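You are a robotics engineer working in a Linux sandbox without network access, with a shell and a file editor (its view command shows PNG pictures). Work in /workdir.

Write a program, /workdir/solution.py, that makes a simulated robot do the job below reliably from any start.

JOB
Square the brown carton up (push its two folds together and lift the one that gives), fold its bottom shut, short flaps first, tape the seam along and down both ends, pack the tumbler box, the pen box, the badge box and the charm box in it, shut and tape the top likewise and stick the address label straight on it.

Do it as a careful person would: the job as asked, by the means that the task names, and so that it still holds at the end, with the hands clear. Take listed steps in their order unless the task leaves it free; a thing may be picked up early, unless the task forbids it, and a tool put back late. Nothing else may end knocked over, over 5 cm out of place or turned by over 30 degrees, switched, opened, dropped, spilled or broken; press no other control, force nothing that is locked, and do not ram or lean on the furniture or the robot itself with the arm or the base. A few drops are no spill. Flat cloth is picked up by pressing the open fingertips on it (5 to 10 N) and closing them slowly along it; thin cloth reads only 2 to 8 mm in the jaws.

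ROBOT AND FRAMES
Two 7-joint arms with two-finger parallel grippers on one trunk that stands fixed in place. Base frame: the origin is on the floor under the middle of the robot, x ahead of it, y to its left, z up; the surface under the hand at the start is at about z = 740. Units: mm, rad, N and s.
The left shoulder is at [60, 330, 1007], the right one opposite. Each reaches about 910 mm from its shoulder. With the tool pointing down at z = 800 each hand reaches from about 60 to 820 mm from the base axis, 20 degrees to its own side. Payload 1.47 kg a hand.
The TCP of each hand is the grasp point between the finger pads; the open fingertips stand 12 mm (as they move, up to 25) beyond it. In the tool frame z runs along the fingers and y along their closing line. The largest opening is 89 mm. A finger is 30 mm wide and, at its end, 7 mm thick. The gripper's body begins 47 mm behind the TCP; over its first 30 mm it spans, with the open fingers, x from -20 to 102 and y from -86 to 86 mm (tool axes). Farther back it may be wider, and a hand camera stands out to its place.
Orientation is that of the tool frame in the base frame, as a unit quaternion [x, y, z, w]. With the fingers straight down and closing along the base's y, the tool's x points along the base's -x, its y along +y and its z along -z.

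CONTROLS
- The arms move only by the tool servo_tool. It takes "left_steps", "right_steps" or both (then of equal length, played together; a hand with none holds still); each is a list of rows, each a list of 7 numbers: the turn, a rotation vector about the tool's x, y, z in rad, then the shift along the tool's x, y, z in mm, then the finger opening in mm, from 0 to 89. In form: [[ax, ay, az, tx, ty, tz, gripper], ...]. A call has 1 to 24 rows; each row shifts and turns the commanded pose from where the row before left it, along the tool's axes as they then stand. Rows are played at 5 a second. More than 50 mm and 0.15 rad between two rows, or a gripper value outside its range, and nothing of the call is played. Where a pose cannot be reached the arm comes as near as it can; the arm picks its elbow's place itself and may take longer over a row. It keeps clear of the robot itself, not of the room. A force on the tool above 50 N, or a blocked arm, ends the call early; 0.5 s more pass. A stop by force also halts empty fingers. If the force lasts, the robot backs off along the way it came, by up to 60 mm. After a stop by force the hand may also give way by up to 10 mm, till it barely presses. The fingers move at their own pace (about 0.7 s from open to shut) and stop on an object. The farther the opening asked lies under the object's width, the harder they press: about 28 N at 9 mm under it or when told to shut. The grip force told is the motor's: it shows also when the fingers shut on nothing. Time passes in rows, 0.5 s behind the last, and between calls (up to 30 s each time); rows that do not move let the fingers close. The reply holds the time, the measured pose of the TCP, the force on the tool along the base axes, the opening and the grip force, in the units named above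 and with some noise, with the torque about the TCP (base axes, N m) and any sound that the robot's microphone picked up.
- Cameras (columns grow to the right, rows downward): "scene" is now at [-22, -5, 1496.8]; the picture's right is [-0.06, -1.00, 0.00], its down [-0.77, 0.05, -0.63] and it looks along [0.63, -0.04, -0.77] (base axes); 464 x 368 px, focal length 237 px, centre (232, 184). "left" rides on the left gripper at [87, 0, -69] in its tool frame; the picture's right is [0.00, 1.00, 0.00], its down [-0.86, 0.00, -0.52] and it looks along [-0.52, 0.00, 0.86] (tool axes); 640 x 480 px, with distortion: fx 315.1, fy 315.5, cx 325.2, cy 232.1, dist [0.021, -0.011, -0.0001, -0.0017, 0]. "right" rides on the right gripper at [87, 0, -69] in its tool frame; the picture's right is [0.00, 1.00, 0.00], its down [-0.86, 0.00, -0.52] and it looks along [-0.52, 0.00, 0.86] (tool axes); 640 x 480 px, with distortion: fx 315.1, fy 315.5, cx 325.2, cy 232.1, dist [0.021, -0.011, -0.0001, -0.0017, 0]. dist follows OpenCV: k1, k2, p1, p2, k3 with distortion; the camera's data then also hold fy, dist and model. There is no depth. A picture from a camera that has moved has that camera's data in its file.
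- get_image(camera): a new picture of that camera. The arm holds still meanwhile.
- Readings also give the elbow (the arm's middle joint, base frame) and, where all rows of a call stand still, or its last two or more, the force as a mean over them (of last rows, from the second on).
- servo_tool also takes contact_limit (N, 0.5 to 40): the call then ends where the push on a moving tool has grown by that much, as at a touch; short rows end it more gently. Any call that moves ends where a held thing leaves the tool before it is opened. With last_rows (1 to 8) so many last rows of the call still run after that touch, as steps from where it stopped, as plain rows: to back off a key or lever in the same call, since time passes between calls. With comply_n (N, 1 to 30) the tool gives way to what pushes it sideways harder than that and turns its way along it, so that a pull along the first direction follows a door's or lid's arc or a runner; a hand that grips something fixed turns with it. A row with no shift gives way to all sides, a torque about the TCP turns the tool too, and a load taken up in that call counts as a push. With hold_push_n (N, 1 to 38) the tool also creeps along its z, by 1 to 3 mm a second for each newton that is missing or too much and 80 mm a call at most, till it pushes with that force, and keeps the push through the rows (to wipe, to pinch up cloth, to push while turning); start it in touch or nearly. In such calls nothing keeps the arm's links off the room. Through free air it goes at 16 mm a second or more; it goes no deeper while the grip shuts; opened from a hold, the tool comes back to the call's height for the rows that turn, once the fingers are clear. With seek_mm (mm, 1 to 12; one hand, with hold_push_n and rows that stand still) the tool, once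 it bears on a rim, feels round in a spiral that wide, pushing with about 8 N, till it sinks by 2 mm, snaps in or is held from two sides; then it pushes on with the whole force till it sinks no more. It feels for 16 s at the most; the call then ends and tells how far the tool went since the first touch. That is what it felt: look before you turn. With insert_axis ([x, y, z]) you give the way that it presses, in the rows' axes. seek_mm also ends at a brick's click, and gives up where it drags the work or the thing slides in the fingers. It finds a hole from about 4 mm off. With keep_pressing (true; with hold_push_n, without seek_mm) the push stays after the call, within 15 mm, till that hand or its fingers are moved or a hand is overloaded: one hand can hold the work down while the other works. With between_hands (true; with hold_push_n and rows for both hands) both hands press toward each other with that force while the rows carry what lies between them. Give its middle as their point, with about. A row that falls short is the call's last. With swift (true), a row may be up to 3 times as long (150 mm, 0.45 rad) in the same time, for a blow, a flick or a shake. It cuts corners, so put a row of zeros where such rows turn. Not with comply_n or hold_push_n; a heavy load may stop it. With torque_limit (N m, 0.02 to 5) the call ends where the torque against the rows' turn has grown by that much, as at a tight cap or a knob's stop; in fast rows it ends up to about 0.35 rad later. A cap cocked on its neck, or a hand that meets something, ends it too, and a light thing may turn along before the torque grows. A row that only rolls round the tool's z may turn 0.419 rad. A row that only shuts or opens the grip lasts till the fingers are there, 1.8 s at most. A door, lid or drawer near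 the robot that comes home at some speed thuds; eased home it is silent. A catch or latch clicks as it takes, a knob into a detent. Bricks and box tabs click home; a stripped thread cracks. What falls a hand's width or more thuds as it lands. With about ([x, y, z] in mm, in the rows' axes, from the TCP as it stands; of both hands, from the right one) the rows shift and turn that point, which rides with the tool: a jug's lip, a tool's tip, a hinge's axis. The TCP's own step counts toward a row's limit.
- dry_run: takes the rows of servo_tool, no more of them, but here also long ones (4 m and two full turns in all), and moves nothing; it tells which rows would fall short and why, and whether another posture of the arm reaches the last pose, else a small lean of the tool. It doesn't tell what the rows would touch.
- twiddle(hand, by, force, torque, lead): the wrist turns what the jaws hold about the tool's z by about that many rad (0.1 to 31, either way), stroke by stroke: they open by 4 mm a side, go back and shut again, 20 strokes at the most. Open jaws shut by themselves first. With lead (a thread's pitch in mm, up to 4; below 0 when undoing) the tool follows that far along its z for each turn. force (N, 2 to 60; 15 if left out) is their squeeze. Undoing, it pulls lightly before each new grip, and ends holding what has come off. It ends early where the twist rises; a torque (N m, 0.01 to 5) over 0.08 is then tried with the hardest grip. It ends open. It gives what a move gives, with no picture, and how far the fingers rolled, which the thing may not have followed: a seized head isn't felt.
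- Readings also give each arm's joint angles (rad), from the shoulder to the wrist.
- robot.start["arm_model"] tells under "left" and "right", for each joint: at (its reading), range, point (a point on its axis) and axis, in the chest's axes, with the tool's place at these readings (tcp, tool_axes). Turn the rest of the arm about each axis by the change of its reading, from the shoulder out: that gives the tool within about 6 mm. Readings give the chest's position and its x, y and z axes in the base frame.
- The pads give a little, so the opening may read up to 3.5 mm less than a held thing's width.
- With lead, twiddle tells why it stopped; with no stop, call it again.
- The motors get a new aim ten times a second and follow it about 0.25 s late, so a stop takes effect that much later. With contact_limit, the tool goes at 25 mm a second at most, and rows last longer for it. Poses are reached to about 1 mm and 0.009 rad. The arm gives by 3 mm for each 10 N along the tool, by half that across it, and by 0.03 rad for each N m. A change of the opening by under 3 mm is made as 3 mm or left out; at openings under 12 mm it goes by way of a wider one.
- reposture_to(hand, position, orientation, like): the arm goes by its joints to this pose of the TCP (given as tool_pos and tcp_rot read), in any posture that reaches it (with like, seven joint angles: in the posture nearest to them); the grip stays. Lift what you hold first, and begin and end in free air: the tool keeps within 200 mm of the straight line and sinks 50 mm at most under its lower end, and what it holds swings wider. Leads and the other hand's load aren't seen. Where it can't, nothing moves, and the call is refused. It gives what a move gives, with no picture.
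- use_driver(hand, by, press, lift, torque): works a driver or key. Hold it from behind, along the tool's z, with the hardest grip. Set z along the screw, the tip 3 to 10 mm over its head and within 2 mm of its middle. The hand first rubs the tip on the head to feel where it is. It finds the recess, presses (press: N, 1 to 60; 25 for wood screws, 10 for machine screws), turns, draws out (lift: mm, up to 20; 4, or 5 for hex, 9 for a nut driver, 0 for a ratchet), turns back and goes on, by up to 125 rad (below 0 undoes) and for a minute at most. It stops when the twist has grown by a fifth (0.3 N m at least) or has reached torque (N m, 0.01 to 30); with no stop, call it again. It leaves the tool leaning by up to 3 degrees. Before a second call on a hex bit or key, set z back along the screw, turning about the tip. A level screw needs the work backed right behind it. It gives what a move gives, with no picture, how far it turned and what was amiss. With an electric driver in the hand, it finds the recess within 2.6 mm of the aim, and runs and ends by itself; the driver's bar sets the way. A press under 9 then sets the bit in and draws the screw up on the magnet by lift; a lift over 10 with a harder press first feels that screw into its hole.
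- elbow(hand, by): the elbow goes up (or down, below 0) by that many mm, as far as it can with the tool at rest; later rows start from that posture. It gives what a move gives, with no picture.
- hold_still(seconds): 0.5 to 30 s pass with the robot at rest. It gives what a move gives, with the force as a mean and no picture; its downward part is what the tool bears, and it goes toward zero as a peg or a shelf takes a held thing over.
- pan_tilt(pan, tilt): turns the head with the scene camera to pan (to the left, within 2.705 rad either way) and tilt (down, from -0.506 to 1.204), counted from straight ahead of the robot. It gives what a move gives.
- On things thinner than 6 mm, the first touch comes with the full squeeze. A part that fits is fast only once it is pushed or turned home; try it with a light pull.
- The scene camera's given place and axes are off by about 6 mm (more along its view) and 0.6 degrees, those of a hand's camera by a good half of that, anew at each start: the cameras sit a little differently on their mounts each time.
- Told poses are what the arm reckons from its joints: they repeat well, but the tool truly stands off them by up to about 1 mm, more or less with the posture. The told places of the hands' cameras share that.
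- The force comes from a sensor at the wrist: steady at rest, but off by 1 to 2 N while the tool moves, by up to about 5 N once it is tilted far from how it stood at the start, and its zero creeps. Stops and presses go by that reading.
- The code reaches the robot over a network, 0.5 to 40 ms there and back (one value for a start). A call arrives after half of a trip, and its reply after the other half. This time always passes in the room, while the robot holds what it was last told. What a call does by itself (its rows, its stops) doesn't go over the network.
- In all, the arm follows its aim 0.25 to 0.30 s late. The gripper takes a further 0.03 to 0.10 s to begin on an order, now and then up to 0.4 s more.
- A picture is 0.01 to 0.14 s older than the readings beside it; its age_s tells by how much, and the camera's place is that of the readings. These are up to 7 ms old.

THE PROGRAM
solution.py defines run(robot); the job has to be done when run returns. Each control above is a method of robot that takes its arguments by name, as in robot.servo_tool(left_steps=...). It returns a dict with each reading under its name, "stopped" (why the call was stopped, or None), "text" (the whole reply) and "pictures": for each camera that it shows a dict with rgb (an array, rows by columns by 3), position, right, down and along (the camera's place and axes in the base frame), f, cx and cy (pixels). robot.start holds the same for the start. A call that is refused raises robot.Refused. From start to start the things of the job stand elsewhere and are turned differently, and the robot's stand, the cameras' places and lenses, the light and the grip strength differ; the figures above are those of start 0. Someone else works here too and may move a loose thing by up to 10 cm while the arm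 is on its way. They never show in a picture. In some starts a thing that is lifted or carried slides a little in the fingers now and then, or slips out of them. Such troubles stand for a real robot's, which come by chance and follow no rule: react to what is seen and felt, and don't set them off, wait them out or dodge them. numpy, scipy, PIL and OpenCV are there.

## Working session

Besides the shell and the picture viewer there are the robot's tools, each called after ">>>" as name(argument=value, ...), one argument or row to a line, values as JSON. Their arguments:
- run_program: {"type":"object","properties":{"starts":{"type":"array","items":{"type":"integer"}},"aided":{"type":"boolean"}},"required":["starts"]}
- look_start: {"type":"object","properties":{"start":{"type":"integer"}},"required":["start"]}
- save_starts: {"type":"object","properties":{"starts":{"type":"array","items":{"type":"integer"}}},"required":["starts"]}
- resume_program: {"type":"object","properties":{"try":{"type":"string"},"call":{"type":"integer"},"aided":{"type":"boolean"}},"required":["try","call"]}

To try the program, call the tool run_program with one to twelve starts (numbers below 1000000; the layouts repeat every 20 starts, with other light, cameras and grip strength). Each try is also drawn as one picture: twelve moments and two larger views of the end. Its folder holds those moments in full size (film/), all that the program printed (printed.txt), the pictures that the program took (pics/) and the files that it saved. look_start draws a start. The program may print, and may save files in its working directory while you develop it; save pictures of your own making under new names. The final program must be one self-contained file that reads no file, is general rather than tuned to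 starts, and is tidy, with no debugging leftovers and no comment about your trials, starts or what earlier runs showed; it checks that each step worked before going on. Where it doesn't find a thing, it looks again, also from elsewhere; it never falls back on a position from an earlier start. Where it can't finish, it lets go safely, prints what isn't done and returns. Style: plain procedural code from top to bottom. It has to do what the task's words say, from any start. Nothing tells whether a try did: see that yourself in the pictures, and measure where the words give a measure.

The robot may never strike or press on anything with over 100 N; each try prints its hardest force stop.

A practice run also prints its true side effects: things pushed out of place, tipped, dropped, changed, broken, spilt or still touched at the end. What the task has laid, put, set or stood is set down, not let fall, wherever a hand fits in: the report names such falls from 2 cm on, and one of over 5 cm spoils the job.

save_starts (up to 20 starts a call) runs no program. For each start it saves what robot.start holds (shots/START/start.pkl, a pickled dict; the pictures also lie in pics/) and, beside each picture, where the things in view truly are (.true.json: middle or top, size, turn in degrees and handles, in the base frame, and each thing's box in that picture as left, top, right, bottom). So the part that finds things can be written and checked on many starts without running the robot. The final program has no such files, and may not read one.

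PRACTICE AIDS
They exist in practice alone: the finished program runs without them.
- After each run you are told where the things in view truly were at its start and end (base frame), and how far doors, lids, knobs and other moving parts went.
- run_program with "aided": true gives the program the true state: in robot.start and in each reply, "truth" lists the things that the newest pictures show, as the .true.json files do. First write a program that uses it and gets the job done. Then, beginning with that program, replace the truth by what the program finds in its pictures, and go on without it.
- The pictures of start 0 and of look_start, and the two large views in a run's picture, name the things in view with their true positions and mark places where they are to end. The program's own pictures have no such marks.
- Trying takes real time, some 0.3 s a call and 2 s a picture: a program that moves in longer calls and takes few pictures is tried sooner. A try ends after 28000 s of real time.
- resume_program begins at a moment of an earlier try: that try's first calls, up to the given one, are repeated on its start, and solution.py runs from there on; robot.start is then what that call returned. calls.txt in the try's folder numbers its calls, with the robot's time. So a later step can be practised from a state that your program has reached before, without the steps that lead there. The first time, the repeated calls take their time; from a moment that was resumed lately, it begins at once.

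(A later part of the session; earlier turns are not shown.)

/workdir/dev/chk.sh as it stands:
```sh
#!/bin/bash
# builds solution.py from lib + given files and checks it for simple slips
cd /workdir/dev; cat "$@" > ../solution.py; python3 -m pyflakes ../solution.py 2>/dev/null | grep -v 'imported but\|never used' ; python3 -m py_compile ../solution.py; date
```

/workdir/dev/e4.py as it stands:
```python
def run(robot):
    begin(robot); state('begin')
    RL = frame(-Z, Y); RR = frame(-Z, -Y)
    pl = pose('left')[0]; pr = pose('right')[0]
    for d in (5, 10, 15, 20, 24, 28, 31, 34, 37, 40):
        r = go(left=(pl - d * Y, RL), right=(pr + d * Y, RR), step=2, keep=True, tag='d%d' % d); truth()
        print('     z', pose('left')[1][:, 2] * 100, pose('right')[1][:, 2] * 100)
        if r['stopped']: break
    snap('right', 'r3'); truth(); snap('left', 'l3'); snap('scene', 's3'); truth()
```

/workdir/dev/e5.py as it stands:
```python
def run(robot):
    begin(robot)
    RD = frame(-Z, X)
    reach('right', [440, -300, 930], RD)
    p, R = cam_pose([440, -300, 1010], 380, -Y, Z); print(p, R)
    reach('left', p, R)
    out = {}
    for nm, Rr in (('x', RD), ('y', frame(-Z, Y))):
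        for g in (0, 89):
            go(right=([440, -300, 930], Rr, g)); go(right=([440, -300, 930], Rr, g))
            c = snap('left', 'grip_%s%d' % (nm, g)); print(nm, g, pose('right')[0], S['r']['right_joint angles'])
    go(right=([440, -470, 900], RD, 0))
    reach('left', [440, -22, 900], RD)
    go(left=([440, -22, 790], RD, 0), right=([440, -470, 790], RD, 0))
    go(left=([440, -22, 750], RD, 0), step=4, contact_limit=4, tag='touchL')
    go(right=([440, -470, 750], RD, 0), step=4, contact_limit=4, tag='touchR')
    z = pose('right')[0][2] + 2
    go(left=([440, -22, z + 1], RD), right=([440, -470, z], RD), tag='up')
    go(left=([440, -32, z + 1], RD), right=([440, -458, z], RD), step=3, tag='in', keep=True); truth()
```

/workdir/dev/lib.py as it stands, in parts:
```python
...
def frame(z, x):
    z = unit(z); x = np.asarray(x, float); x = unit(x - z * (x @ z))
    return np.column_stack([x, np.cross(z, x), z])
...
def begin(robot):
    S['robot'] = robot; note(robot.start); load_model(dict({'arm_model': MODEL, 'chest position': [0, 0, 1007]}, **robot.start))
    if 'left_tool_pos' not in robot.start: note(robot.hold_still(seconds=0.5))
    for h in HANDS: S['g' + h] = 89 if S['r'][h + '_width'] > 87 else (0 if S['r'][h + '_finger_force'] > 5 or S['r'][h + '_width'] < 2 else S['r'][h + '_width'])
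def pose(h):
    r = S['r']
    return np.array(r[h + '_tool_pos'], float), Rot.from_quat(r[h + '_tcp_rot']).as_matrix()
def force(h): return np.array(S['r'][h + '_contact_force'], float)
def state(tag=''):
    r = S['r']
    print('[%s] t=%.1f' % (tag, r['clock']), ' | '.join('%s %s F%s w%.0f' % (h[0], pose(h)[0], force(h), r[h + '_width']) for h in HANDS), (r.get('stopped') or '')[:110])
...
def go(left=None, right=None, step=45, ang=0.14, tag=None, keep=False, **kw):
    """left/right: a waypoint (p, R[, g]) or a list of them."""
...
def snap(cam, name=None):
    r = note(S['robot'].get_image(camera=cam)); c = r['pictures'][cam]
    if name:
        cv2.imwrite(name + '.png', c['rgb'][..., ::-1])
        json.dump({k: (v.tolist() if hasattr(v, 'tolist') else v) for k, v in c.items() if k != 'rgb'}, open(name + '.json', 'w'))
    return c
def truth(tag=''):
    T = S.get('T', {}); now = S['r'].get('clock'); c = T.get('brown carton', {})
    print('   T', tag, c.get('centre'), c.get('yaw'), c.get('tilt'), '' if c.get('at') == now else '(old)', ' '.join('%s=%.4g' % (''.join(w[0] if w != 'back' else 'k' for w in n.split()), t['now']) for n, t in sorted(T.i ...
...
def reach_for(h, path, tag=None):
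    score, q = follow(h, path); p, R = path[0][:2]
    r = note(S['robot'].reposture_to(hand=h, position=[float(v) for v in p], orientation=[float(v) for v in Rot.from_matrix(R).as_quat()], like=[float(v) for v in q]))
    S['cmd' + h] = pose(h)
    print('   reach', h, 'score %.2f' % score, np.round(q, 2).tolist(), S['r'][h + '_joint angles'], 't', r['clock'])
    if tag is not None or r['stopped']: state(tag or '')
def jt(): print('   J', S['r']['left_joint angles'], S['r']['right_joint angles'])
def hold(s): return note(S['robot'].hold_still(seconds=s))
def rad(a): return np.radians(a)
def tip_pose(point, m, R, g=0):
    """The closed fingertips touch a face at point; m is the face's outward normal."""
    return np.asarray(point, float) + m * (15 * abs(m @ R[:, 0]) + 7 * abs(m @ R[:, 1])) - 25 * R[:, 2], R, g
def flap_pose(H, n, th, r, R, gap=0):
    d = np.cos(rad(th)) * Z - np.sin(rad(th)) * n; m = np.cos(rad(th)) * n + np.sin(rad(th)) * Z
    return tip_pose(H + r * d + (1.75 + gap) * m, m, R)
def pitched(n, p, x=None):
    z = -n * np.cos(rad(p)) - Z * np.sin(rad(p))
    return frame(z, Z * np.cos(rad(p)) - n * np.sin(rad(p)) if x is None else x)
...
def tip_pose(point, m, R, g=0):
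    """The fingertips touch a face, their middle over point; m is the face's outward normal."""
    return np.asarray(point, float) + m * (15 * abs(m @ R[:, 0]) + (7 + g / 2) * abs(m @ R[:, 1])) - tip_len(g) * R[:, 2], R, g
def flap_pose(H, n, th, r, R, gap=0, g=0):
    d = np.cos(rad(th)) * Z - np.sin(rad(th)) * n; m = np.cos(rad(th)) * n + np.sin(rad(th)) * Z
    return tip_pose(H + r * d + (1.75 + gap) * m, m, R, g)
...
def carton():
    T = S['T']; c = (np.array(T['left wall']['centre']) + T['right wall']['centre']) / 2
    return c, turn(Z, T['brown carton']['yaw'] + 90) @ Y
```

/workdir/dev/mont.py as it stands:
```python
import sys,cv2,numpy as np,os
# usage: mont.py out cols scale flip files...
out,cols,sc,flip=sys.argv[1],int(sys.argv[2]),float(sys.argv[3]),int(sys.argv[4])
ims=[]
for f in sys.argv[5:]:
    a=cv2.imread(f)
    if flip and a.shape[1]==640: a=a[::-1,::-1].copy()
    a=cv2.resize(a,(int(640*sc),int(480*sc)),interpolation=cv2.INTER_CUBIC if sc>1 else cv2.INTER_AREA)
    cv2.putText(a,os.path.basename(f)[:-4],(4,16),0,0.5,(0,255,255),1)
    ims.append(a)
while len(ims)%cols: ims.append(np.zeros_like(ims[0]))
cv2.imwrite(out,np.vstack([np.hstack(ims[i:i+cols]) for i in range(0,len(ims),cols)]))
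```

```bash
cd /workdir; cut -c1-200 runs/016_start0/printed.txt | head -50
```

```text
[begin] t=110.7 l [ 443.9 -184.7  906.3] F[ 0.7 18.5 -0.9] w47 | r [ 439.6 -484.7  908.6] F[ -0.4 -18.8  -0.6] w47 
[carried] t=112.5 l [507.7 -91.4 907.9] F[ 0.2 16.7 -1.1] w46 | r [ 505.7 -391.8  908.8] F[ -0.4 -17.4  -0.6] w47 
   T  [401.0, -242.0, 908.0] -91.0 90  kbf=0 ktf=0 kw=88.9 ftf=1.3 lbf=-0 ltf=-0 lw=91.1 rbf=0 rtf=-0 rw=91.1
[down] t=114.0 l [504.3 -90.  875.7] F[ 0.7 10.7  1.3] w46 | r [ 505.9 -390.8  876.1] F[  0.2 -11.8   0.1] w46 
   T  [399.0, -241.0, 877.0] -90.0 90  kbf=0 ktf=0 kw=89.5 ftf=1.9 lbf=-0 ltf=-0 lw=90.6 rbf=0 rtf=-0 rw=90.5
[let go] t=115.1 l [504.2 -88.5 875.7] F[-0.1 -0.3  0.2] w45 | r [ 504.5 -391.   875.6] F[-0.1 -0.6  0.2] w42 stopped in row 3 (right hand): the held thing left the tool; the commanded pose is now the
[away] t=116.3 l [504.  -44.4 885.7] F[ 0.  -0.7 -0.2] w45 | r [ 503.2 -435.4  885.1] F[ 0.  -0.1 -0.2] w44 
   T  [398.0, -240.0, 876.0] -90.0 90  kbf=0 kw=89.6 lbf=-0 ltf=-0 lw=90.4 rbf=0 rtf=-0 rw=90.4
[ 485.  -239.5  876. ] [0. 1. 0.]
   J [0.3, 0.531, -0.037, 1.719, -1.836, -1.068, 1.031] [1.388, -1.075, -1.614, 1.848, -0.044, 1.454, -1.693]
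[fold 10] t=120.3 l [ 485.7 -100.   989.3] F[-0.2  2.4 -0.7] w50 | r [ 485.5 -379.5  990.4] F[-0.5 -2.8 -0.8] w50 
   T  [398.0, -240.0, 877.0] -90.0 90  kbf=0 ktf=0.1 kw=89.7 fbf=0 lbf=9.5 ltf=-0 lw=90.3 rbf=9.5 rtf=-0 rw=90.3
[fold 30] t=121.3 l [ 486.5 -122.5  985.7] F[-0.3  3.9  0.3] w50 | r [ 485.5 -357.3  985.7] F[-0.1 -4.3 -0.2] w50 
   T  [398.0, -241.0, 876.0] -90.0 90  kbf=0 kw=89.3 fbf=0 ftf=1.4 lbf=28.2 ltf=-0 lw=90.7 rbf=29.7 rtf=-0 rw=90.7
[fold 50] t=122.2 l [ 486.5 -137.3  978.4] F[-0.3  6.1  3.2] w50 | r [ 486.3 -342.5  978.5] F[-0.2 -6.1  3. ] w50 
   T  [399.0, -241.0, 876.0] -90.0 90  kbf=0 ktf=0.6 kw=89.8 fbf=0 lbf=43.8 ltf=-0 lw=90.2 rbf=45.6 rtf=-0 rw=90.2
[fold 70] t=123.2 l [ 486.1 -149.4  968.4] F[0.  5.1 4.2] w50 | r [ 486.3 -331.   967.4] F[-0.5 -4.6  4.2] w50 
   T  [399.0, -241.0, 876.0] -90.0 90  kbf=0 ktf=0.7 kw=89.7 fbf=0 lbf=65.1 ltf=-0 lw=90.3 rbf=66.9 rtf=-0 rw=90.3
[fold 90] t=124.2 l [ 485.5 -157.2  955.1] F[0.  2.1 4.1] w50 | r [ 486.  -321.6  954. ] F[ 0.5 -1.9  3.5] w50 
   T  [399.0, -241.0, 876.0] -90.0 90  kbf=0 ktf=0.4 kw=89.7 fbf=0 lbf=85.9 ltf=-0 lw=90.3 rbf=87.3 rtf=-0 rw=90.3
[fold 110] t=125.2 l [ 484.4 -162.2  939.2] F[ 0.4 -1.2  3.4] w50 | r [ 485.6 -318.   938.4] F[-0.2 -1.4  4.5] w50 
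   T  [399.0, -241.0, 876.0] -90.0 90  kbf=0 ktf=0.4 kw=89.7 fbf=0 lbf=106.8 ltf=-0 lw=90.3 rbf=106.7 rtf=-0 rw=90.3
   J [0.777, 0.984, -0.353, 0.75, -2.283, -1.166, 1.948] [1.395, -0.764, -1.463, 2.238, -0.173, 1.028, -1.499]
[held] t=137.8 l [ 484.5 -162.1  938.9] F[-0.3 -0.4  3.6] w50 | r [ 485.6 -317.9  938.1] F[ 0.1 -1.4  3.6] w50 
   T  [399.0, -241.0, 876.0] -90.0 90  kbf=0 ktf=0.4 kw=89.7 fbf=0 lbf=107.2 ltf=-0 lw=90.3 rbf=107.1 rtf=-0 rw=90.3
[back] t=139.5 l [ 484.7 -138.6  978.7] F[ 0.  -0.3 -0.1] w50 | r [ 484.8 -340.7  978.1] F[-0.3 -0.4 -0.2] w50 
   T  [399.0, -241.0, 876.0] -90.0 90  kbf=0 kw=89.8 fbf=0 ftf=1.3 lbf=64 ltf=-0 lw=90.2 rbf=64 rtf=-0 rw=90.2
   T  [399.0, -241.0, 876.0] -90.0 90  kbf=0 kw=89.8 fbf=0 lbf=64 ltf=-0 lw=90.2 rbf=64 rtf=-0 rw=90.2
[ 485.5 -241.   876. ] [0. 1. 0.]
   reach left score 0.35 [1.01, 0.19, 0.11, 1.67, -0.15, 0.83, 1.25] [0.967, 0.187, 0.164, 1.677, -0.159, 0.829, 1.255] t 143.8
   reach right score 0.29 [0.04, 0.65, -0.14, 0.84, 0.46, 1.94, -0.03] [0.049, 0.653, -0.159, 0.838, 0.468, 1.948, -0.035] t 146.3
[long] t=147.8 l [ 351.  -232.4 1004.3] F[-0.1 -0.6  0. ] w0 | r [ 619.6 -249.3 1004.9] F[-0.1  0.  -0.1] w0 
   J [0.965, 0.232, 0.159, 1.813, -0.19, 0.656, 1.29] [0.091, 0.574, -0.171, 1.161, 0.443, 1.717, -0.122]
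[long 0] t=149.0 l [ 375.8 -232.1 1004.3] F[-0.5 -0.7 -0.4] w0 | r [ 594.7 -250.3 1004.7] F[ 0.  -0.1  0.1] w0 
   T  [399.0, -241.0, 876.0] -90.0 90  kbf=0 ktf=0.4 kw=89.9 fbf=0.1 ftf=1.3 lbf=64 lw=90.1 rbf=63.9 rw=90.1
[long 5] t=149.7 l [ 378.8 -232.6 1004.5] F[-2.7 -0.3  0. ] w0 | r [ 590.1 -249.8 1005.5] F[2.2 0.  0. ] w0 
   T  [398.0, -241.0, 877.0] -90.0 90  kbf=3.7 ktf=0.4 kw=89.9 fbf=3.7 ftf=1.3 lbf=64 lw=90.1 rbf=63.9 rw=90.1
[long 10] t=150.5 l [ 380.3 -233.9 1004.7] F[-8.4 -0.1  0. ] w0 | r [ 587.7 -250.3 1007.6] F[ 7.8 -0.1 -0.7] w0 
   T  [399.0, -243.0, 877.0] -89.0 89  kbf=5.3 ktf=0.4 kw=90.1 fbf=5.3 ftf=1.3 lbf=64 lw=89.9 rbf=63.9 rw=89.9
[long 15] t=151.2 l [ 378.5 -236.7 1004.4] F[-16.1   0.    0. ] w0 | r [ 584.7 -251.3 1009.3] F[15.7 -0.1 -0.3] w0 
   T  [398.0, -246.0, 876.0] -89.0 88  kbf=5.3 ktf=0.4 kw=90.1 fbf=5.3 ftf=1 lbf=64 lw=89.9 rbf=64 rw=89.9
[long 20] t=152.0 l [ 376.6 -238.9 1004.7] F[-24.2   0.4  -0.1] w0 | r [ 582.1 -251.8 1010.7] F[24.   0.   0.4] w0 
   T  [397.0, -248.0, 876.0] -88.0 88  kbf=5.4 ktf=0.4 kw=90.1 fbf=5.4 ftf=1 lbf=64 lw=89.9 rbf=64 rw=89.9
```

```bash
cd /workdir/dev; grep -n "grip_" -B8 -A3 e5.py e6.py e4.py | head -60; cd ../runs/009_start0; python3 ../../dev/mont.py ../../tmp/a.png 2 1.2 0 grip_x0.png grip_x89.png grip_y0.png grip_y89.png
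```

```text
e5.py-3-    RD = frame(-Z, X)
e5.py-4-    reach('right', [440, -300, 930], RD)
e5.py-5-    p, R = cam_pose([440, -300, 1010], 380, -Y, Z); print(p, R)
e5.py-6-    reach('left', p, R)
e5.py-7-    out = {}
e5.py-8-    for nm, Rr in (('x', RD), ('y', frame(-Z, Y))):
e5.py-9-        for g in (0, 89):
e5.py-10-            go(right=([440, -300, 930], Rr, g)); go(right=([440, -300, 930], Rr, g))
e5.py:11:            c = snap('left', 'grip_%s%d' % (nm, g)); print(nm, g, pose('right')[0], S['r']['right_joint angles'])
e5.py-12-    go(right=([440, -470, 900], RD, 0))
e5.py-13-    reach('left', [440, -22, 900], RD)
e5.py-14-    go(left=([440, -22, 790], RD, 0), right=([440, -470, 790], RD, 0))
```

View /workdir/tmp/a.png

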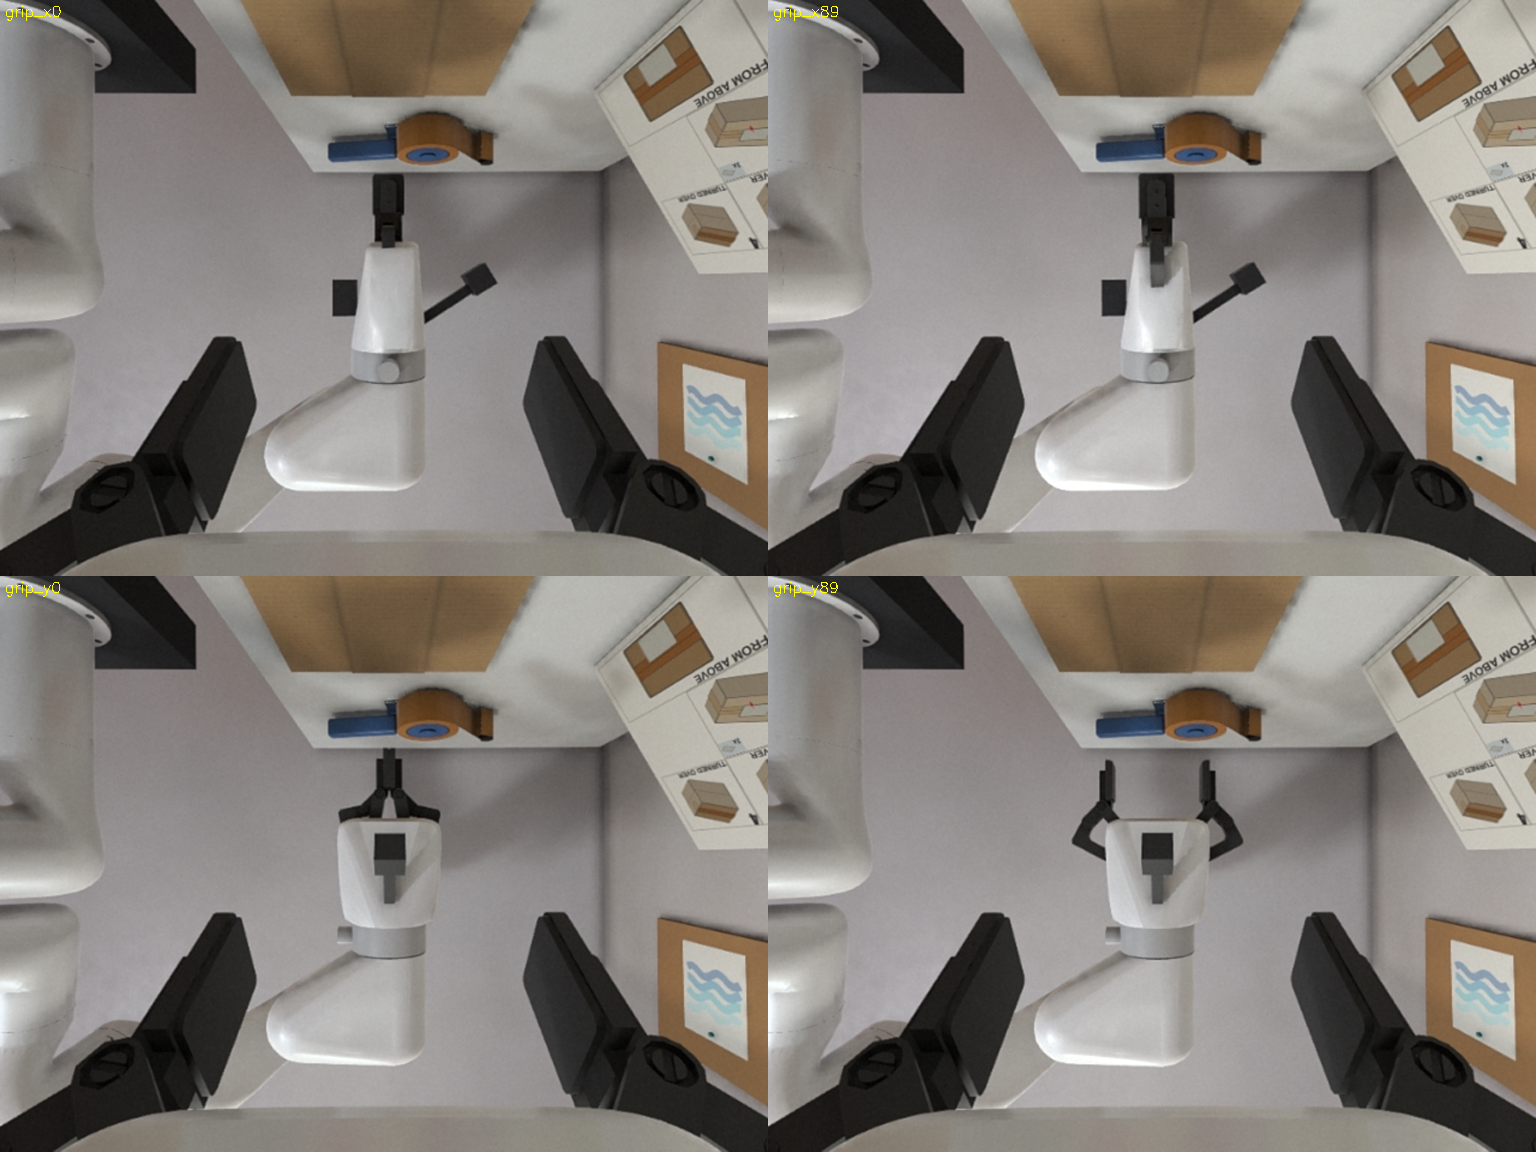

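```bash
cd /workdir/dev; tail -30 ../runs/016_start0/calls.txt | tr '\n' ';'; cat > e13.py <<'EOF'
def run(robot):
    begin(robot); state('begin')
    c = np.array([485.5, -241, 876.]); e = Y; f = X
    RD = frame(-Z, f)
    hold_at = lambda z: (c + 35 * f + (z - c[2] + 12) * Z, RD, 89)
    def long(side, th, gap=0, s=0, R=None):
        n = side * f
        return flap_pose(c + 86.7 * n + 50.7 * Z + s * e, n, th, np.interp(th, [0, 45, 90], [76, 60, 50]), R, gap)
    RL = frame(-Z + 0.55 * f - 0.3 * e, -e)
    L = lambda th, gap=0: long(-1, th, gap, 55, RL)
    reach_for('right', [hold_at(1060), hold_at(925)])
    p, R, g = L(0, 25); reach_for('left', [(p + 50 * Z, R)] + [L(t) for t in (0, 45, 90)])
    go(right=hold_at(975), left=L(0, 25), tag='over')
    for z in (955, 945, 935, 924):
        go(right=hold_at(z), keep=True, step=6, tag='hold %d' % z); truth()
    snap('scene', 's0')
    for t in (0, 10, 20, 30, 45, 60, 75, 90):
        go(left=L(t), keep=True, step=8, tag='long %d' % t); truth()
        if np.linalg.norm(force('left')) > 25: return
    jt(); snap('scene', 's1')
    go(right=hold_at(1040), keep=True, step=20, tag='up'); truth()
    RR = frame(-Z - 0.15 * f + 0.2 * e, f)
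    Rf = lambda th, gap=0: long(1, th, gap, -25, RR)
    p, R, g = Rf(0, 20); go(right=[(p + 50 * Z, R, 0), (p, R, 0)], tag='out'); jt()
    for t in (0, 10, 20, 30, 45, 60, 75, 90):
        go(right=Rf(t), keep=True, step=8, tag='long %d' % t); truth()
        if np.linalg.norm(force('right')) > 25: return
    jt(); snap('scene', 's2'); hold(8); state('held')
    go(left=[L(t, 3) for t in (80, 65, 50, 40)], right=[Rf(t, 3) for t in (80, 65, 50, 40)], keep=True, step=10, tag='released'); truth()
    p, R = pose('right'); go(right=(p + [0, -150, 80], R))
    RB = pitched(e, 60)
    B = lambda z: tip_pose(c + 65 * e + (z - c[2]) * Z, Z, RB, 70)
    p, R = pose('left'); go(left=[(p + 50 * Z, R, 70), B(1010)], tag='bridge'); jt()
    for z in (975, 955, 940, 932, 928, 925, 922):
        go(left=B(z), keep=True, step=7, tag='bridge %d' % z); truth()
    snap('scene', 's3'); snap('left', 'l3')
EOF
./chk.sh lib.py e13.py
```

```text
65 112.5 s servo_tool;66 114.0 s servo_tool;67 115.1 s servo_tool;68 116.3 s servo_tool;69 116.3 s get_image;70 118.6 s servo_tool;71 119.4 s servo_tool;72 120.3 s servo_tool;73 121.3 s servo_tool;74 122.2 s servo_tool;75 123.2 s servo_tool;76 124.2 s servo_tool;77 125.2 s servo_tool;78 125.2 s get_image;79 137.8 s hold_still;80 139.5 s servo_tool;81 140.7 s servo_tool;82 140.7 s get_image;83 140.7 s get_image;84 143.8 s reposture_to;85 146.3 s reposture_to;86 147.8 s servo_tool;87 149.0 s servo_tool;88 149.7 s servo_tool;89 150.5 s servo_tool;90 151.2 s servo_tool;91 152.0 s servo_tool;92 152.0 s get_image;93 152.1 s get_image;94 152.1 s get_image;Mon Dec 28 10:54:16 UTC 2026
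```

```bash
cd /workdir/dev; sed -i "s|    reach_for('right', \[hold_at(1060), hold_at(925)\])|    go(left=(pose('left')[0] + [-60, 30, 40], None, 0), right=(pose('right')[0] + 50 * Z, None))\n    reach_for('right', [hold_at(1060), hold_at(925)])|" e13.py; ./chk.sh lib.py e13.py
```

```text
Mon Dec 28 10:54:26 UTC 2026
```

>>> resume_program(
  try="016_start0",
  call=81,
  aided=true,
)

```text
start 0: the program ran to its end; ended at 195 s after 42 calls; force stops 0; side effects: oc carton front bottom is still touched; picture: runs/017_start0/film.png
truly, at the start (base frame, mm): brown carton middle [440.0, -160.0, 742.0], turned -90.0 degrees; tumbler box middle [538.0, 242.0, 768.0], turned -148.0 degrees; brown carton inside top [395.0, -160.0, 828.0], turned -90.0 degrees; pen box middle [388.0, 87.0, 752.0], turned -77.0 degrees; badge box middle [618.0, -77.0, 755.0], turned 21.0 degrees; charm box middle [511.0, 8.0, 752.0], turned 122.0 degrees; address label middle [650.0, 75.0, 830.0], turned -90.0 degrees; brown carton back bottom flap middle [346.0, -330.0, 752.0], turned to 0.0 degrees (shut 90.0, open 0.0); brown carton back wall middle [440.0, -330.0, 752.0], turned to 178.0 degrees (shut 90.0, open 0.0); brown carton front bottom flap middle [346.0, -160.0, 742.0], turned to 0.0 degrees (shut 90.0, open 0.0); brown carton left bottom flap middle [350.0, -125.0, 749.0], turned to 0.0 degrees (shut 90.0, open 0.0); brown carton left wall middle [440.0, -125.0, 749.0], turned to 2.0 degrees (shut 90.0, open 0.0); brown carton back top flap middle [534.0, -330.0, 752.0], turned to 0.0 degrees (shut 90.0, open 0.0); brown carton front top flap middle [534.0, -160.0, 742.0], turned to 0.0 degrees (shut 90.0, open 0.0); brown carton left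 top flap middle [530.0, -125.0, 749.0], turned to 0.0 degrees (shut 90.0, open 0.0); label block middle [650.0, 75.0, 785.0], turned -90.0 degrees
truly, at the end (base frame, mm): brown carton middle [453.0, -221.0, 876.0], turned -106.0 degrees; tumbler box middle [538.0, 242.0, 768.0], turned -148.0 degrees; brown carton inside top [537.0, -245.0, 921.0], turned -106.0 degrees; pen box middle [388.0, 87.0, 752.0], turned -77.0 degrees; badge box middle [618.0, -77.0, 755.0], turned 21.0 degrees; charm box middle [511.0, 8.0, 752.0], turned 122.0 degrees; address label middle [650.0, 75.0, 830.0], turned -90.0 degrees; brown carton front bottom flap middle [456.0, -222.0, 970.0], turned to 4.4 degrees (shut 90.0, open 0.0); brown carton left bottom flap middle [559.0, -165.0, 942.0], turned to 64.1 degrees (shut 90.0, open 0.0); brown carton left wall middle [570.0, -128.0, 876.0], turned to 89.5 degrees (shut 90.0, open 0.0); brown carton back bottom flap middle [620.0, -269.0, 970.0], turned to 0.7 degrees (shut 90.0, open 0.0); brown carton right bottom flap middle [514.0, -325.0, 942.0], turned to 64.5 degrees (shut 90.0, open 0.0); brown carton back wall middle [620.0, -270.0, 877.0], turned to 90.5 degrees (shut 90.0, open 0.0); brown carton front top flap middle [453.0, -221.0, 783.0], turned to 0.1 degrees (shut 90.0, open 0.0); brown carton left top flap middle [570.0, -128.0, 786.0], turned to -0.0 degrees (shut 90.0, open 0.0); brown carton right wall middle [504.0, -363.0, 876.0], turned to 89.5 degrees (shut 90.0, open 0.0)
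truly, parts that move: brown carton back bottom flap turns from 90 (shut) to 0 (open) degrees: 0 at the start, -0.8 to 8.1 on the way, 0.7 at the end; brown carton back wall turns from 90 (shut) to 0 (open) degrees: 178 at the start, 87.7 to 178 on the way, 90.5 at the end; brown carton front bottom flap turns from 90 (shut) to 0 (open) degrees: 0 at the start, 0 to 13.3 on the way, 4.4 at the end; brown carton left bottom flap turns from 90 (shut) to 0 (open) degrees: 0 at the start, 0 to 107.3 on the way, 64.1 at the end; brown carton left wall turns from 90 (shut) to 0 (open) degrees: 2 at the start, 2 to 92.3 on the way, 89.5 at the end; brown carton back top flap turns from 90 (shut) to 0 (open) degrees: 0 at the start, -3.3 to 9.1 on the way, 0.9 at the end; brown carton front top flap turns from 90 (shut) to 0 (open) degrees: 0 at the start, -3.7 to 2.5 on the way, 0.1 at the end; brown carton left top flap turns from 90 (shut) to 0 (open) degrees: 0 at the start, 0 to 0 on the way, -0 at the end
76.0] -106.0 90  kbf=0.7 ktf=0.3 kw=90.6 fbf=1.5 ftf=0.8 lbf=64.1 ltf=-0 lw=89.4 rbf=64.5 rtf=-0 rw=89.4
   J [0.812, 0.279, 0.176, 1.908, -0.604, 0.527, -0.209] [0.449, 0.131, -0.436, 1.915, 0.26, 1.269, -0.106]
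[held] t=181.9 l [ 437.  -179.8  955.8] F[-0.2 -0.4 -0.1] w0 | r [ 526.1 -271.7  955.9] F[-0.1 -0.2 -0.2] w0 
[released] t=184.1 l [ 418.5 -180.4 1001.9] F[-0.1 -0.1  0. ] w0 | r [ 548.6 -271.  1007.6] F[-0.1 -0.2 -0.1] w0 
   T  [452.0, -221.0, 876.0] -106.0 90  kbf=0.7 ktf=0.3 kw=90.6 fbf=1.5 ftf=0.8 lbf=64.1 ltf=-0 lw=89.4 rbf=64.5 rtf=-0 rw=89.4
[bridge] t=187.5 l [ 485.5 -166.1 1033.8] F[ 0.  -0.1  0. ] w70 | r [ 548.5 -420.6 1087.5] F[ 0.   0.  -0.4] w0 
   J [0.476, 0.344, 0.337, 1.585, 0.332, 0.876, -0.963] [0.229, 0.29, -0.611, 1.358, 0.291, 1.752, -0.374]
[bridge 975] t=189.1 l [ 485.  -166.   998.6] F[ 0.  -0.1  0.3] w70 | r [ 548.4 -420.7 1087.5] F[ 0.   0.  -0.4] w0 
   T  [452.0, -221.0, 876.0] -106.0 90  kbf=0.7 ktf=0.3 kw=90.6 fbf=1.5 ftf=0.8 lbf=64.1 ltf=-0 lw=89.4 rbf=64.5 rtf=-0 rw=89.4
[bridge 955] t=190.4 l [ 485.7 -166.2  981.4] F[-0.2  0.1  3.7] w70 | r [ 548.4 -420.7 1087.6] F[-0.1 -0.1 -0.4] w0 
   T  [452.0, -221.0, 876.0] -106.0 90  kbf=0.7 ktf=0.4 kw=90.6 fbf=1.5 ftf=0.7 lbf=64.1 ltf=-0 lw=89.4 rbf=64.5 rtf=-0 rw=89.4
[bridge 940] t=191.6 l [ 488.8 -166.6  981. ] F[-0.1  2.2 20.1] w70 | r [ 548.1 -420.5 1087.8] F[ 0.   0.  -0.3] w0 
   T  [453.0, -221.0, 876.0] -106.0 90  kbf=0.7 ktf=0.5 kw=90.6 fbf=3.2 ftf=0.6 lbf=64.1 ltf=-0 lw=89.4 rbf=64.5 rtf=-0 rw=89.4
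[bridge 932] t=192.5 l [ 490.2 -166.9  980.7] F[ 0.8  1.8 28.1] w70 | r [ 548.  -420.5 1087.8] F[-0.1 -0.1 -0.4] w0 
   T  [453.0, -221.0, 876.0] -106.0 90  kbf=0.7 ktf=0.5 kw=90.6 fbf=4.1 ftf=0.6 lbf=64.1 ltf=-0 lw=89.4 rbf=64.5 rtf=-0 rw=89.4
[bridge 928] t=193.3 l [ 491.  -167.   980.5] F[-0.3  2.7 33. ] w70 | r [ 547.7 -420.3 1088.2] F[-0.1 -0.1 -0.4] w0 
   T  [453.0, -221.0, 876.0] -106.0 90  kbf=0.7 ktf=0.7 kw=90.6 fbf=4.3 ftf=0.4 lbf=64.1 ltf=-0 lw=89.4 rbf=64.5 rtf=-0 rw=89.4
[bridge 925] t=194.1 l [ 491.3 -167.   980.4] F[-0.6  3.  36.6] w70 | r [ 547.7 -420.3 1088.3] F[ 0.  -0.1 -0.4] w0 
   T  [453.0, -221.0, 876.0] -106.0 90  kbf=0.7 ktf=0.8 kw=90.5 fbf=4.3 ftf=0.3 lbf=64.1 ltf=-0 lw=89.5 rbf=64.5 rtf=-0 rw=89.4
[bridge 922] t=194.8 l [ 491.8 -166.9  980.2] F[-0.3  2.5 38.6] w70 | r [ 547.6 -420.3 1088.3] F[ 0.  -0.1 -0.4] w0 
   T  [453.0, -221.0, 876.0] -106.0 90  kbf=0.7 ktf=0.9 kw=90.5 fbf=4.4 ftf=0.1 lbf=64.1 ltf=-0 lw=89.5 rbf=64.5 rtf=-0 rw=89.5
```

```bash
cd /workdir; cut -c1-170 runs/017_start0/printed.txt | head -56; cd runs/017_start0; python3 ../../dev/mont.py ../../tmp/a.png 3 0.8 0 s0.png s1.png s2.png s3.png l3.png
```

```text
[begin] t=141.0 l [ 485.5  -57.2 1044.7] F[ 0.  -0.1  0.2] w50 | r [ 485.7 -423.1 1045.4] F[-0.3  0.  -0.2] w50 
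   reach right score 0.48 [0.6, -0.04, -0.4, 1.78, -0.01, 1.4, 0.2] [0.635, -0.04, -0.435, 1.78, -0.016, 1.398, 0.206] t 144.9
   reach left score 0.42 [1.01, 0.04, 0.14, 1.87, -0.46, 0.82, -0.25] [0.895, 0.037, 0.255, 1.873, -0.466, 0.824, -0.241] t 147.9
[over] t=148.9 l [ 352.6 -179.9 1024. ] F[-0.5 -0.4  0.2] w0 | r [ 520.  -241.1  987. ] F[-0.3 -0.2  0.1] w89 
[hold 955] t=150.2 l [ 352.5 -179.8 1023.7] F[-0.4 -0.5 -0.2] w0 | r [ 520.5 -241.1  967.3] F[0.1 0.1 1.4] w89 
   T  [398.0, -240.0, 876.0] -90.0 90  kbf=0 ktf=1.2 kw=90.2 fbf=0 lbf=68.3 ltf=-0 lw=89.8 rbf=68.5 rtf=-0 rw=89.8
[hold 945] t=151.2 l [ 352.6 -179.8 1023.8] F[-0.4 -0.4 -0.3] w0 | r [ 520.9 -240.9  957.2] F[-0.4  0.1  1.8] w89 
   T  [398.0, -240.0, 876.0] -90.0 90  kbf=0 ktf=1.2 kw=90.2 fbf=0 lbf=75.1 ltf=-0 lw=89.8 rbf=75.2 rtf=-0 rw=89.8
[hold 935] t=152.1 l [ 352.5 -179.8 1023.8] F[-0.4 -0.5  0. ] w0 | r [ 520.9 -240.8  947.8] F[-0.4  0.   2.7] w89 
   T  [398.0, -240.0, 876.0] -90.0 90  kbf=0 ktf=1.2 kw=90.3 fbf=0 lbf=81.8 ltf=-0 lw=89.7 rbf=82 rtf=-0 rw=89.7
[hold 924] t=153.1 l [ 352.5 -179.9 1023.8] F[-0.4 -0.6  0.1] w0 | r [ 520.3 -241.   936.4] F[-1.   0.1  2.9] w89 
   T  [397.0, -240.0, 876.0] -90.0 90  kbf=0 ktf=0.8 kw=90.3 fbf=0 lbf=90.4 ltf=-0 lw=89.7 rbf=90.4 rtf=-0 rw=89.7
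[long 0] t=154.5 l [ 377.5 -180.2 1023.8] F[-0.2 -0.7  0. ] w0 | r [ 520.6 -240.9  936.5] F[-1.   0.2  2.7] w89 
   T  [397.0, -240.0, 876.0] -90.0 90  kbf=0 ktf=0.9 kw=90.3 fbf=0 ftf=1.5 lbf=90.3 ltf=-0 lw=89.7 rbf=90.4 rw=89.7
[long 10] t=155.4 l [ 389.8 -180.  1021.3] F[-2.8 -0.1  1.5] w0 | r [ 521.2 -241.1  937.2] F[1.3 0.  2.7] w89 
   T  [400.0, -239.0, 876.0] -91.0 90  kbf=0 ktf=1.9 kw=90.1 fbf=6.5 ftf=0.7 lbf=89.8 lw=89.9 rbf=89.9 rtf=-0 rw=89.9
[long 20] t=156.4 l [ 401.7 -179.5 1015.8] F[-2.7  0.2  1.5] w0 | r [ 520.7 -241.   937.1] F[ 1.2 -0.2  2.5] w89 
   T  [408.0, -238.0, 876.0] -94.0 90  kbf=0 ktf=3 kw=87.9 fbf=7.9 ftf=-0.3 lbf=89.8 ltf=-0 lw=92.1 rbf=90 rtf=-0 rw=92.1
[long 30] t=157.3 l [ 411.4 -179.5 1009.8] F[-3.7  1.   2.1] w0 | r [ 520.8 -241.1  937.3] F[ 1.6 -0.3  3.1] w89 
   T  [415.0, -235.0, 876.0] -96.0 90  kbf=0 ktf=3.1 kw=87.9 fbf=9.2 ftf=-0.4 lbf=89.7 ltf=-0 lw=92.1 rbf=89.7 rtf=-0 rw=92.1
[long 45] t=158.5 l [ 422.4 -180.4  998.5] F[-4.4  0.1  3.9] w0 | r [ 521.  -241.1  937.5] F[2.  0.  3.1] w89 
   T  [424.0, -232.0, 876.0] -99.0 90  kbf=0.7 ktf=4 kw=87.9 fbf=10.6 ftf=-0.7 lbf=89.5 ltf=-0 lw=92.1 rbf=89.6 rtf=-0 rw=92.1
[long 60] t=159.7 l [ 430.1 -181.7  985.7] F[-6.4 -0.5  6. ] w0 | r [ 521.4 -241.   938.1] F[ 3.  -0.3  3.4] w89 
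   T  [431.0, -233.0, 876.0] -99.0 90  kbf=4.1 ktf=8.2 kw=87.9 fbf=13.3 ftf=-2.3 lbf=88.9 ltf=-0 lw=92.1 rbf=89 rtf=-0 rw=92.1
[long 75] t=160.6 l [ 433.6 -181.1  972.4] F[-7.1  1.5  6.4] w0 | r [ 522.2 -241.4  938.9] F[ 3.5 -0.6  4.4] w89 
   T  [438.0, -232.0, 876.0] -100.0 90  kbf=6.9 ktf=7.7 kw=87.9 fbf=11.5 ftf=-2.8 lbf=88.3 ltf=-0 lw=92.1 rbf=88.5 rtf=-0 rw=92.1
[long 90] t=161.6 l [ 432.8 -181.7  960.9] F[-7.6  1.2  6.7] w0 | r [ 522.2 -241.4  939. ] F[ 3.9 -0.8  4.4] w89 
   T  [441.0, -232.0, 876.0] -100.0 90  kbf=8.1 ktf=9.1 kw=87.9 fbf=9.3 ftf=-3.7 lbf=88.1 ltf=-0 lw=92.1 rbf=88.3 rtf=-0 rw=92.1
   J [0.817, 0.271, 0.182, 1.909, -0.604, 0.529, -0.206] [0.606, 0.033, -0.422, 2.089, 0.019, 1.019, 0.178]
[up] t=163.4 l [ 437.  -179.5  956. ] F[-0.4 -0.8 -0.2] w0 | r [ 520.3 -240.7 1052.1] F[-0.3  0.2 -0.3] w89 
   T  [450.0, -228.0, 876.0] -102.0 90  kbf=0.6 ktf=1.8 kw=88.8 fbf=2 ftf=-1.5 lbf=64.1 ltf=-0 lw=91.2 rbf=64.5 rtf=-0 rw=91.2
[out] t=164.9 l [ 436.8 -179.5  956. ] F[-0.1 -0.4 -0.2] w0 | r [ 614.9 -270.5 1037.8] F[-0.1 -0.6 15. ] w0 
   J [0.812, 0.279, 0.176, 1.908, -0.604, 0.527, -0.209] [0.347, 0.433, -0.452, 1.295, 0.368, 1.604, -0.119]
[long 0] t=166.1 l [ 434.6 -180.2  956.2] F[-3.9 -0.2  0.5] w0 | r [ 596.8 -269.  1037.4] F[ 6.6  2.2 13.7] w0 
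   T  [445.0, -222.0, 876.0] -104.0 90  kbf=5.3 ktf=-3.3 kw=90.1 fbf=4.3 ftf=2.5 lbf=64.1 ltf=-0 lw=89.9 rbf=64.6 rtf=-0 rw=89.9
   short right [ 0.7  0.4 -4.8] 0.4 [0.401, 0.302, -0.454, 1.52, 0.314, 1.517, -0.108] 83]
[long 10] t=167.0 l [ 439.5 -178.2  955.2] F[ 0.6 -0.1 -0.4] w0 | r [ 579.9 -270.5 1020.3] F[-0.3 -0.2 -1.7] w0 
   T  [452.0, -221.0, 876.0] -106.0 90  kbf=0.7 ktf=0.3 kw=90.6 fbf=1.5 ftf=0.8 lbf=64.1 ltf=-0 lw=89.4 rbf=64.5 rtf=-0 rw=89.4
[long 20] t=168.0 l [ 437.1 -179.7  955.8] F[-0.2 -0.4  0. ] w0 | r [ 567.1 -270.3 1020.3] F[-0.3 -0.1 -0.2] w0 
   T  [452.0, -221.0, 876.0] -106.0 90  kbf=0.7 ktf=0.3 kw=90.6 fbf=1.5 ftf=0.8 lbf=64.1 ltf=-0 lw=89.4 rbf=64.5 rtf=-0 rw=89.4
[long 30] t=168.9 l [ 437.  -179.8  955.8] F[-0.2 -0.3  0. ] w0 | r [ 555.7 -271.  1014.3] F[-0.3  0.  -0.1] w0 
   T  [452.0, -221.0, 876.0] -106.0 90  kbf=0.7 ktf=0.3 kw=90.6 fbf=1.5 ftf=0.8 lbf=64.1 ltf=-0 lw=89.4 rbf=64.5 rtf=-0 rw=89.4
[long 45] t=170.1 l [ 437.  -179.8  955.8] F[-0.2 -0.4 -0.1] w0 | r [ 542.1 -270.8 1001.1] F[-0.3 -0.1 -0.2] w0 
   T  [452.0, -221.0, 876.0] -106.0 90  kbf=0.7 ktf=0.3 kw=90.6 fbf=1.5 ftf=0.8 lbf=64.1 ltf=-0 lw=89.4 rbf=64.5 rtf=-0 rw=89.4
[long 60] t=171.2 l [ 437.  -179.8  955.8] F[-0.2 -0.4  0. ] w0 | r [ 531.5 -270.6  986.1] F[-0.3 -0.3 -0.1] w0 
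   T  [452.0, -221.0, 876.0] -106.0 90  kbf=0.7 ktf=0.3 kw=90.6 fbf=1.5 ftf=0.8 lbf=64.1 ltf=-0 lw=89.4 rbf=64.5 rtf=-0 rw=89.4
[long 75] t=172.4 l [ 437.  -179.8  955.8] F[-0.2 -0.4  0.1] w0 | r [ 526.  -270.6  969.7] F[0. 0. 0.] w0 
   T  [452.0, -221.0, 876.0] -106.0 90  kbf=0.7 ktf=0.3 kw=90.6 fbf=1.5 ftf=0.8 lbf=64.1 ltf=-0 lw=89.4 rbf=64.5 rtf=-0 rw=89.4
[long 90] t=173.3 l [ 437.  -179.8  955.8] F[-0.2 -0.5  0. ] w0 | r [ 526.1 -271.5  955.8] F[-0.1 -0.2  0. ] w0 
   T  [452.0, -221.0, 876.0] -106.0 90  kbf=0.7 ktf=0.3 kw=90.6 fbf=1.5 ftf=0.8 lbf=64.1 ltf=-0 lw=89.4 rbf=64.5 rtf=-0 rw=89.4
   J [0.812, 0.279, 0.176, 1.908, -0.604, 0.527, -0.209] [0.449, 0.131, -0.436, 1.915, 0.26, 1.269, -0.106]
[held] t=181.9 l [ 437.  -179.8  955.8] F[-0.2 -0.4 -0.1] w0 | r [ 526.1 -271.7  955.9] F[-0.1 -0.2 -0.2] w0 
[released] t=184.1 l [ 418.5 -180.4 1001.9] F[-0.1 -0.1  0. ] w0 | r [ 548.6 -271.  1007.6] F[-0.1 -0.2 -0.1] w0 
   T  [452.0, -221.0, 876.0] -106.0 90  kbf=0.7 ktf=0.3 kw=90.6 fbf=1.5 ftf=0.8 lbf=64.1 ltf=-0 lw=89.4 rbf=64.5 rtf=-0 rw=89.4
[bridge] t=187.5 l [ 485.5 -166.1 1033.8] F[ 0.  -0.1  0. ] w70 | r [ 548.5 -420.6 1087.5] F[ 0.   0.  -0.4] w0 
   J [0.476, 0.344, 0.337, 1.585, 0.332, 0.876, -0.963] [0.229, 0.29, -0.611, 1.358, 0.291, 1.752, -0.374]
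```

```bash
cd /workdir/dev; cat >> lib.py <<'EOF'
def edge_pose(H, n, th, R, press=1.0, lift=0, g=0):
    """The fingertips bear down on the flap's upper edge."""
    d = np.cos(rad(th)) * Z - np.sin(rad(th)) * n; m = np.cos(rad(th)) * n + np.sin(rad(th)) * Z
    depth = press * np.interp(th, [0, 3, 8, 20, 30, 45, 60, 90], [2.5, 5, 7, 7, 5, 3.2, 2.5, 2])
    return tip_pose(H + 85 * d + 1.75 * m + (lift - depth) * Z, Z, R, g)
EOF
cat > e14.py <<'EOF'
def run(robot):
    begin(robot); state('begin')
    c = np.array([485.5, -241, 876.]); e = Y; f = X
    RD = frame(-Z, f)
    hold_at = lambda z: (c + 35 * f + (z - c[2] + 12) * Z, RD, 89)
    RL = frame(-Z - 0.5 * e, f)
    L = lambda th, **k: edge_pose(c - 86.7 * f + 50.7 * Z + 90 * e, -f, th, RL, **k)
    go(left=(pose('left')[0] + [-30, 30, 40], None, 0), right=(pose('right')[0] + 50 * Z, None))
    reach_for('right', [hold_at(1060), hold_at(925)])
    reach_for('left', [L(0, lift=60)] + [L(t) for t in (0, 45, 90)])
    go(right=hold_at(975), left=L(0, lift=15), tag='over')
    go(right=hold_at(918), keep=True, step=8, tag='hold'); truth()
    for t in (0, 3, 8, 14, 20, 30, 45, 60, 75, 90):
        go(left=L(t), keep=True, step=8, tag='long %d' % t); truth()
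        if np.linalg.norm(force('left')) > 30: return
    jt(); snap('scene', 's1')
    go(right=hold_at(1040), keep=True, step=20, tag='up'); truth()
    RR = frame(-Z + 0.2 * e, f)
    Rf = lambda th, **k: edge_pose(c + 86.7 * f + 50.7 * Z - 40 * e, f, th, RR, **k)
    go(right=Rf(0, lift=25), tag='out'); jt()
    go(left=[L(t, lift=6) for t in (80, 65, 50, 40)] + [L(40, lift=50)], keep=True, step=10, tag='released'); truth()
    go(right=Rf(0, lift=8), keep=True)
    for t in (0, 3, 8, 14, 20, 30, 45, 60, 75, 90):
        go(right=Rf(t), keep=True, step=8, tag='long %d' % t); truth()
        if np.linalg.norm(force('right')) > 30: return
    jt(); snap('scene', 's2'); hold(6); state('held')
    go(right=[Rf(t, lift=6) for t in (80, 65, 50, 40)] + [Rf(40, lift=60)], keep=True, step=10, tag='released'); truth()
    p, R = pose('right'); go(right=(p + [0, -200, 40], R))
    RB = pitched(e, 60)
    c, e = carton()
    B = lambda z: tip_pose(c + 65 * e + (z - c[2]) * Z, Z, RB, 76)
    go(left=B(1010), tag='bridge'); jt()
    for z in (975, 955, 940, 932, 928, 925, 922):
        go(left=B(z), keep=True, step=7, tag='bridge %d' % z); truth()
        if np.linalg.norm(force('left')) > 18: break
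    snap('scene', 's3'); snap('left', 'l3')
EOF
./chk.sh lib.py e14.py
```

```text
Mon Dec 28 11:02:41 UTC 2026
```

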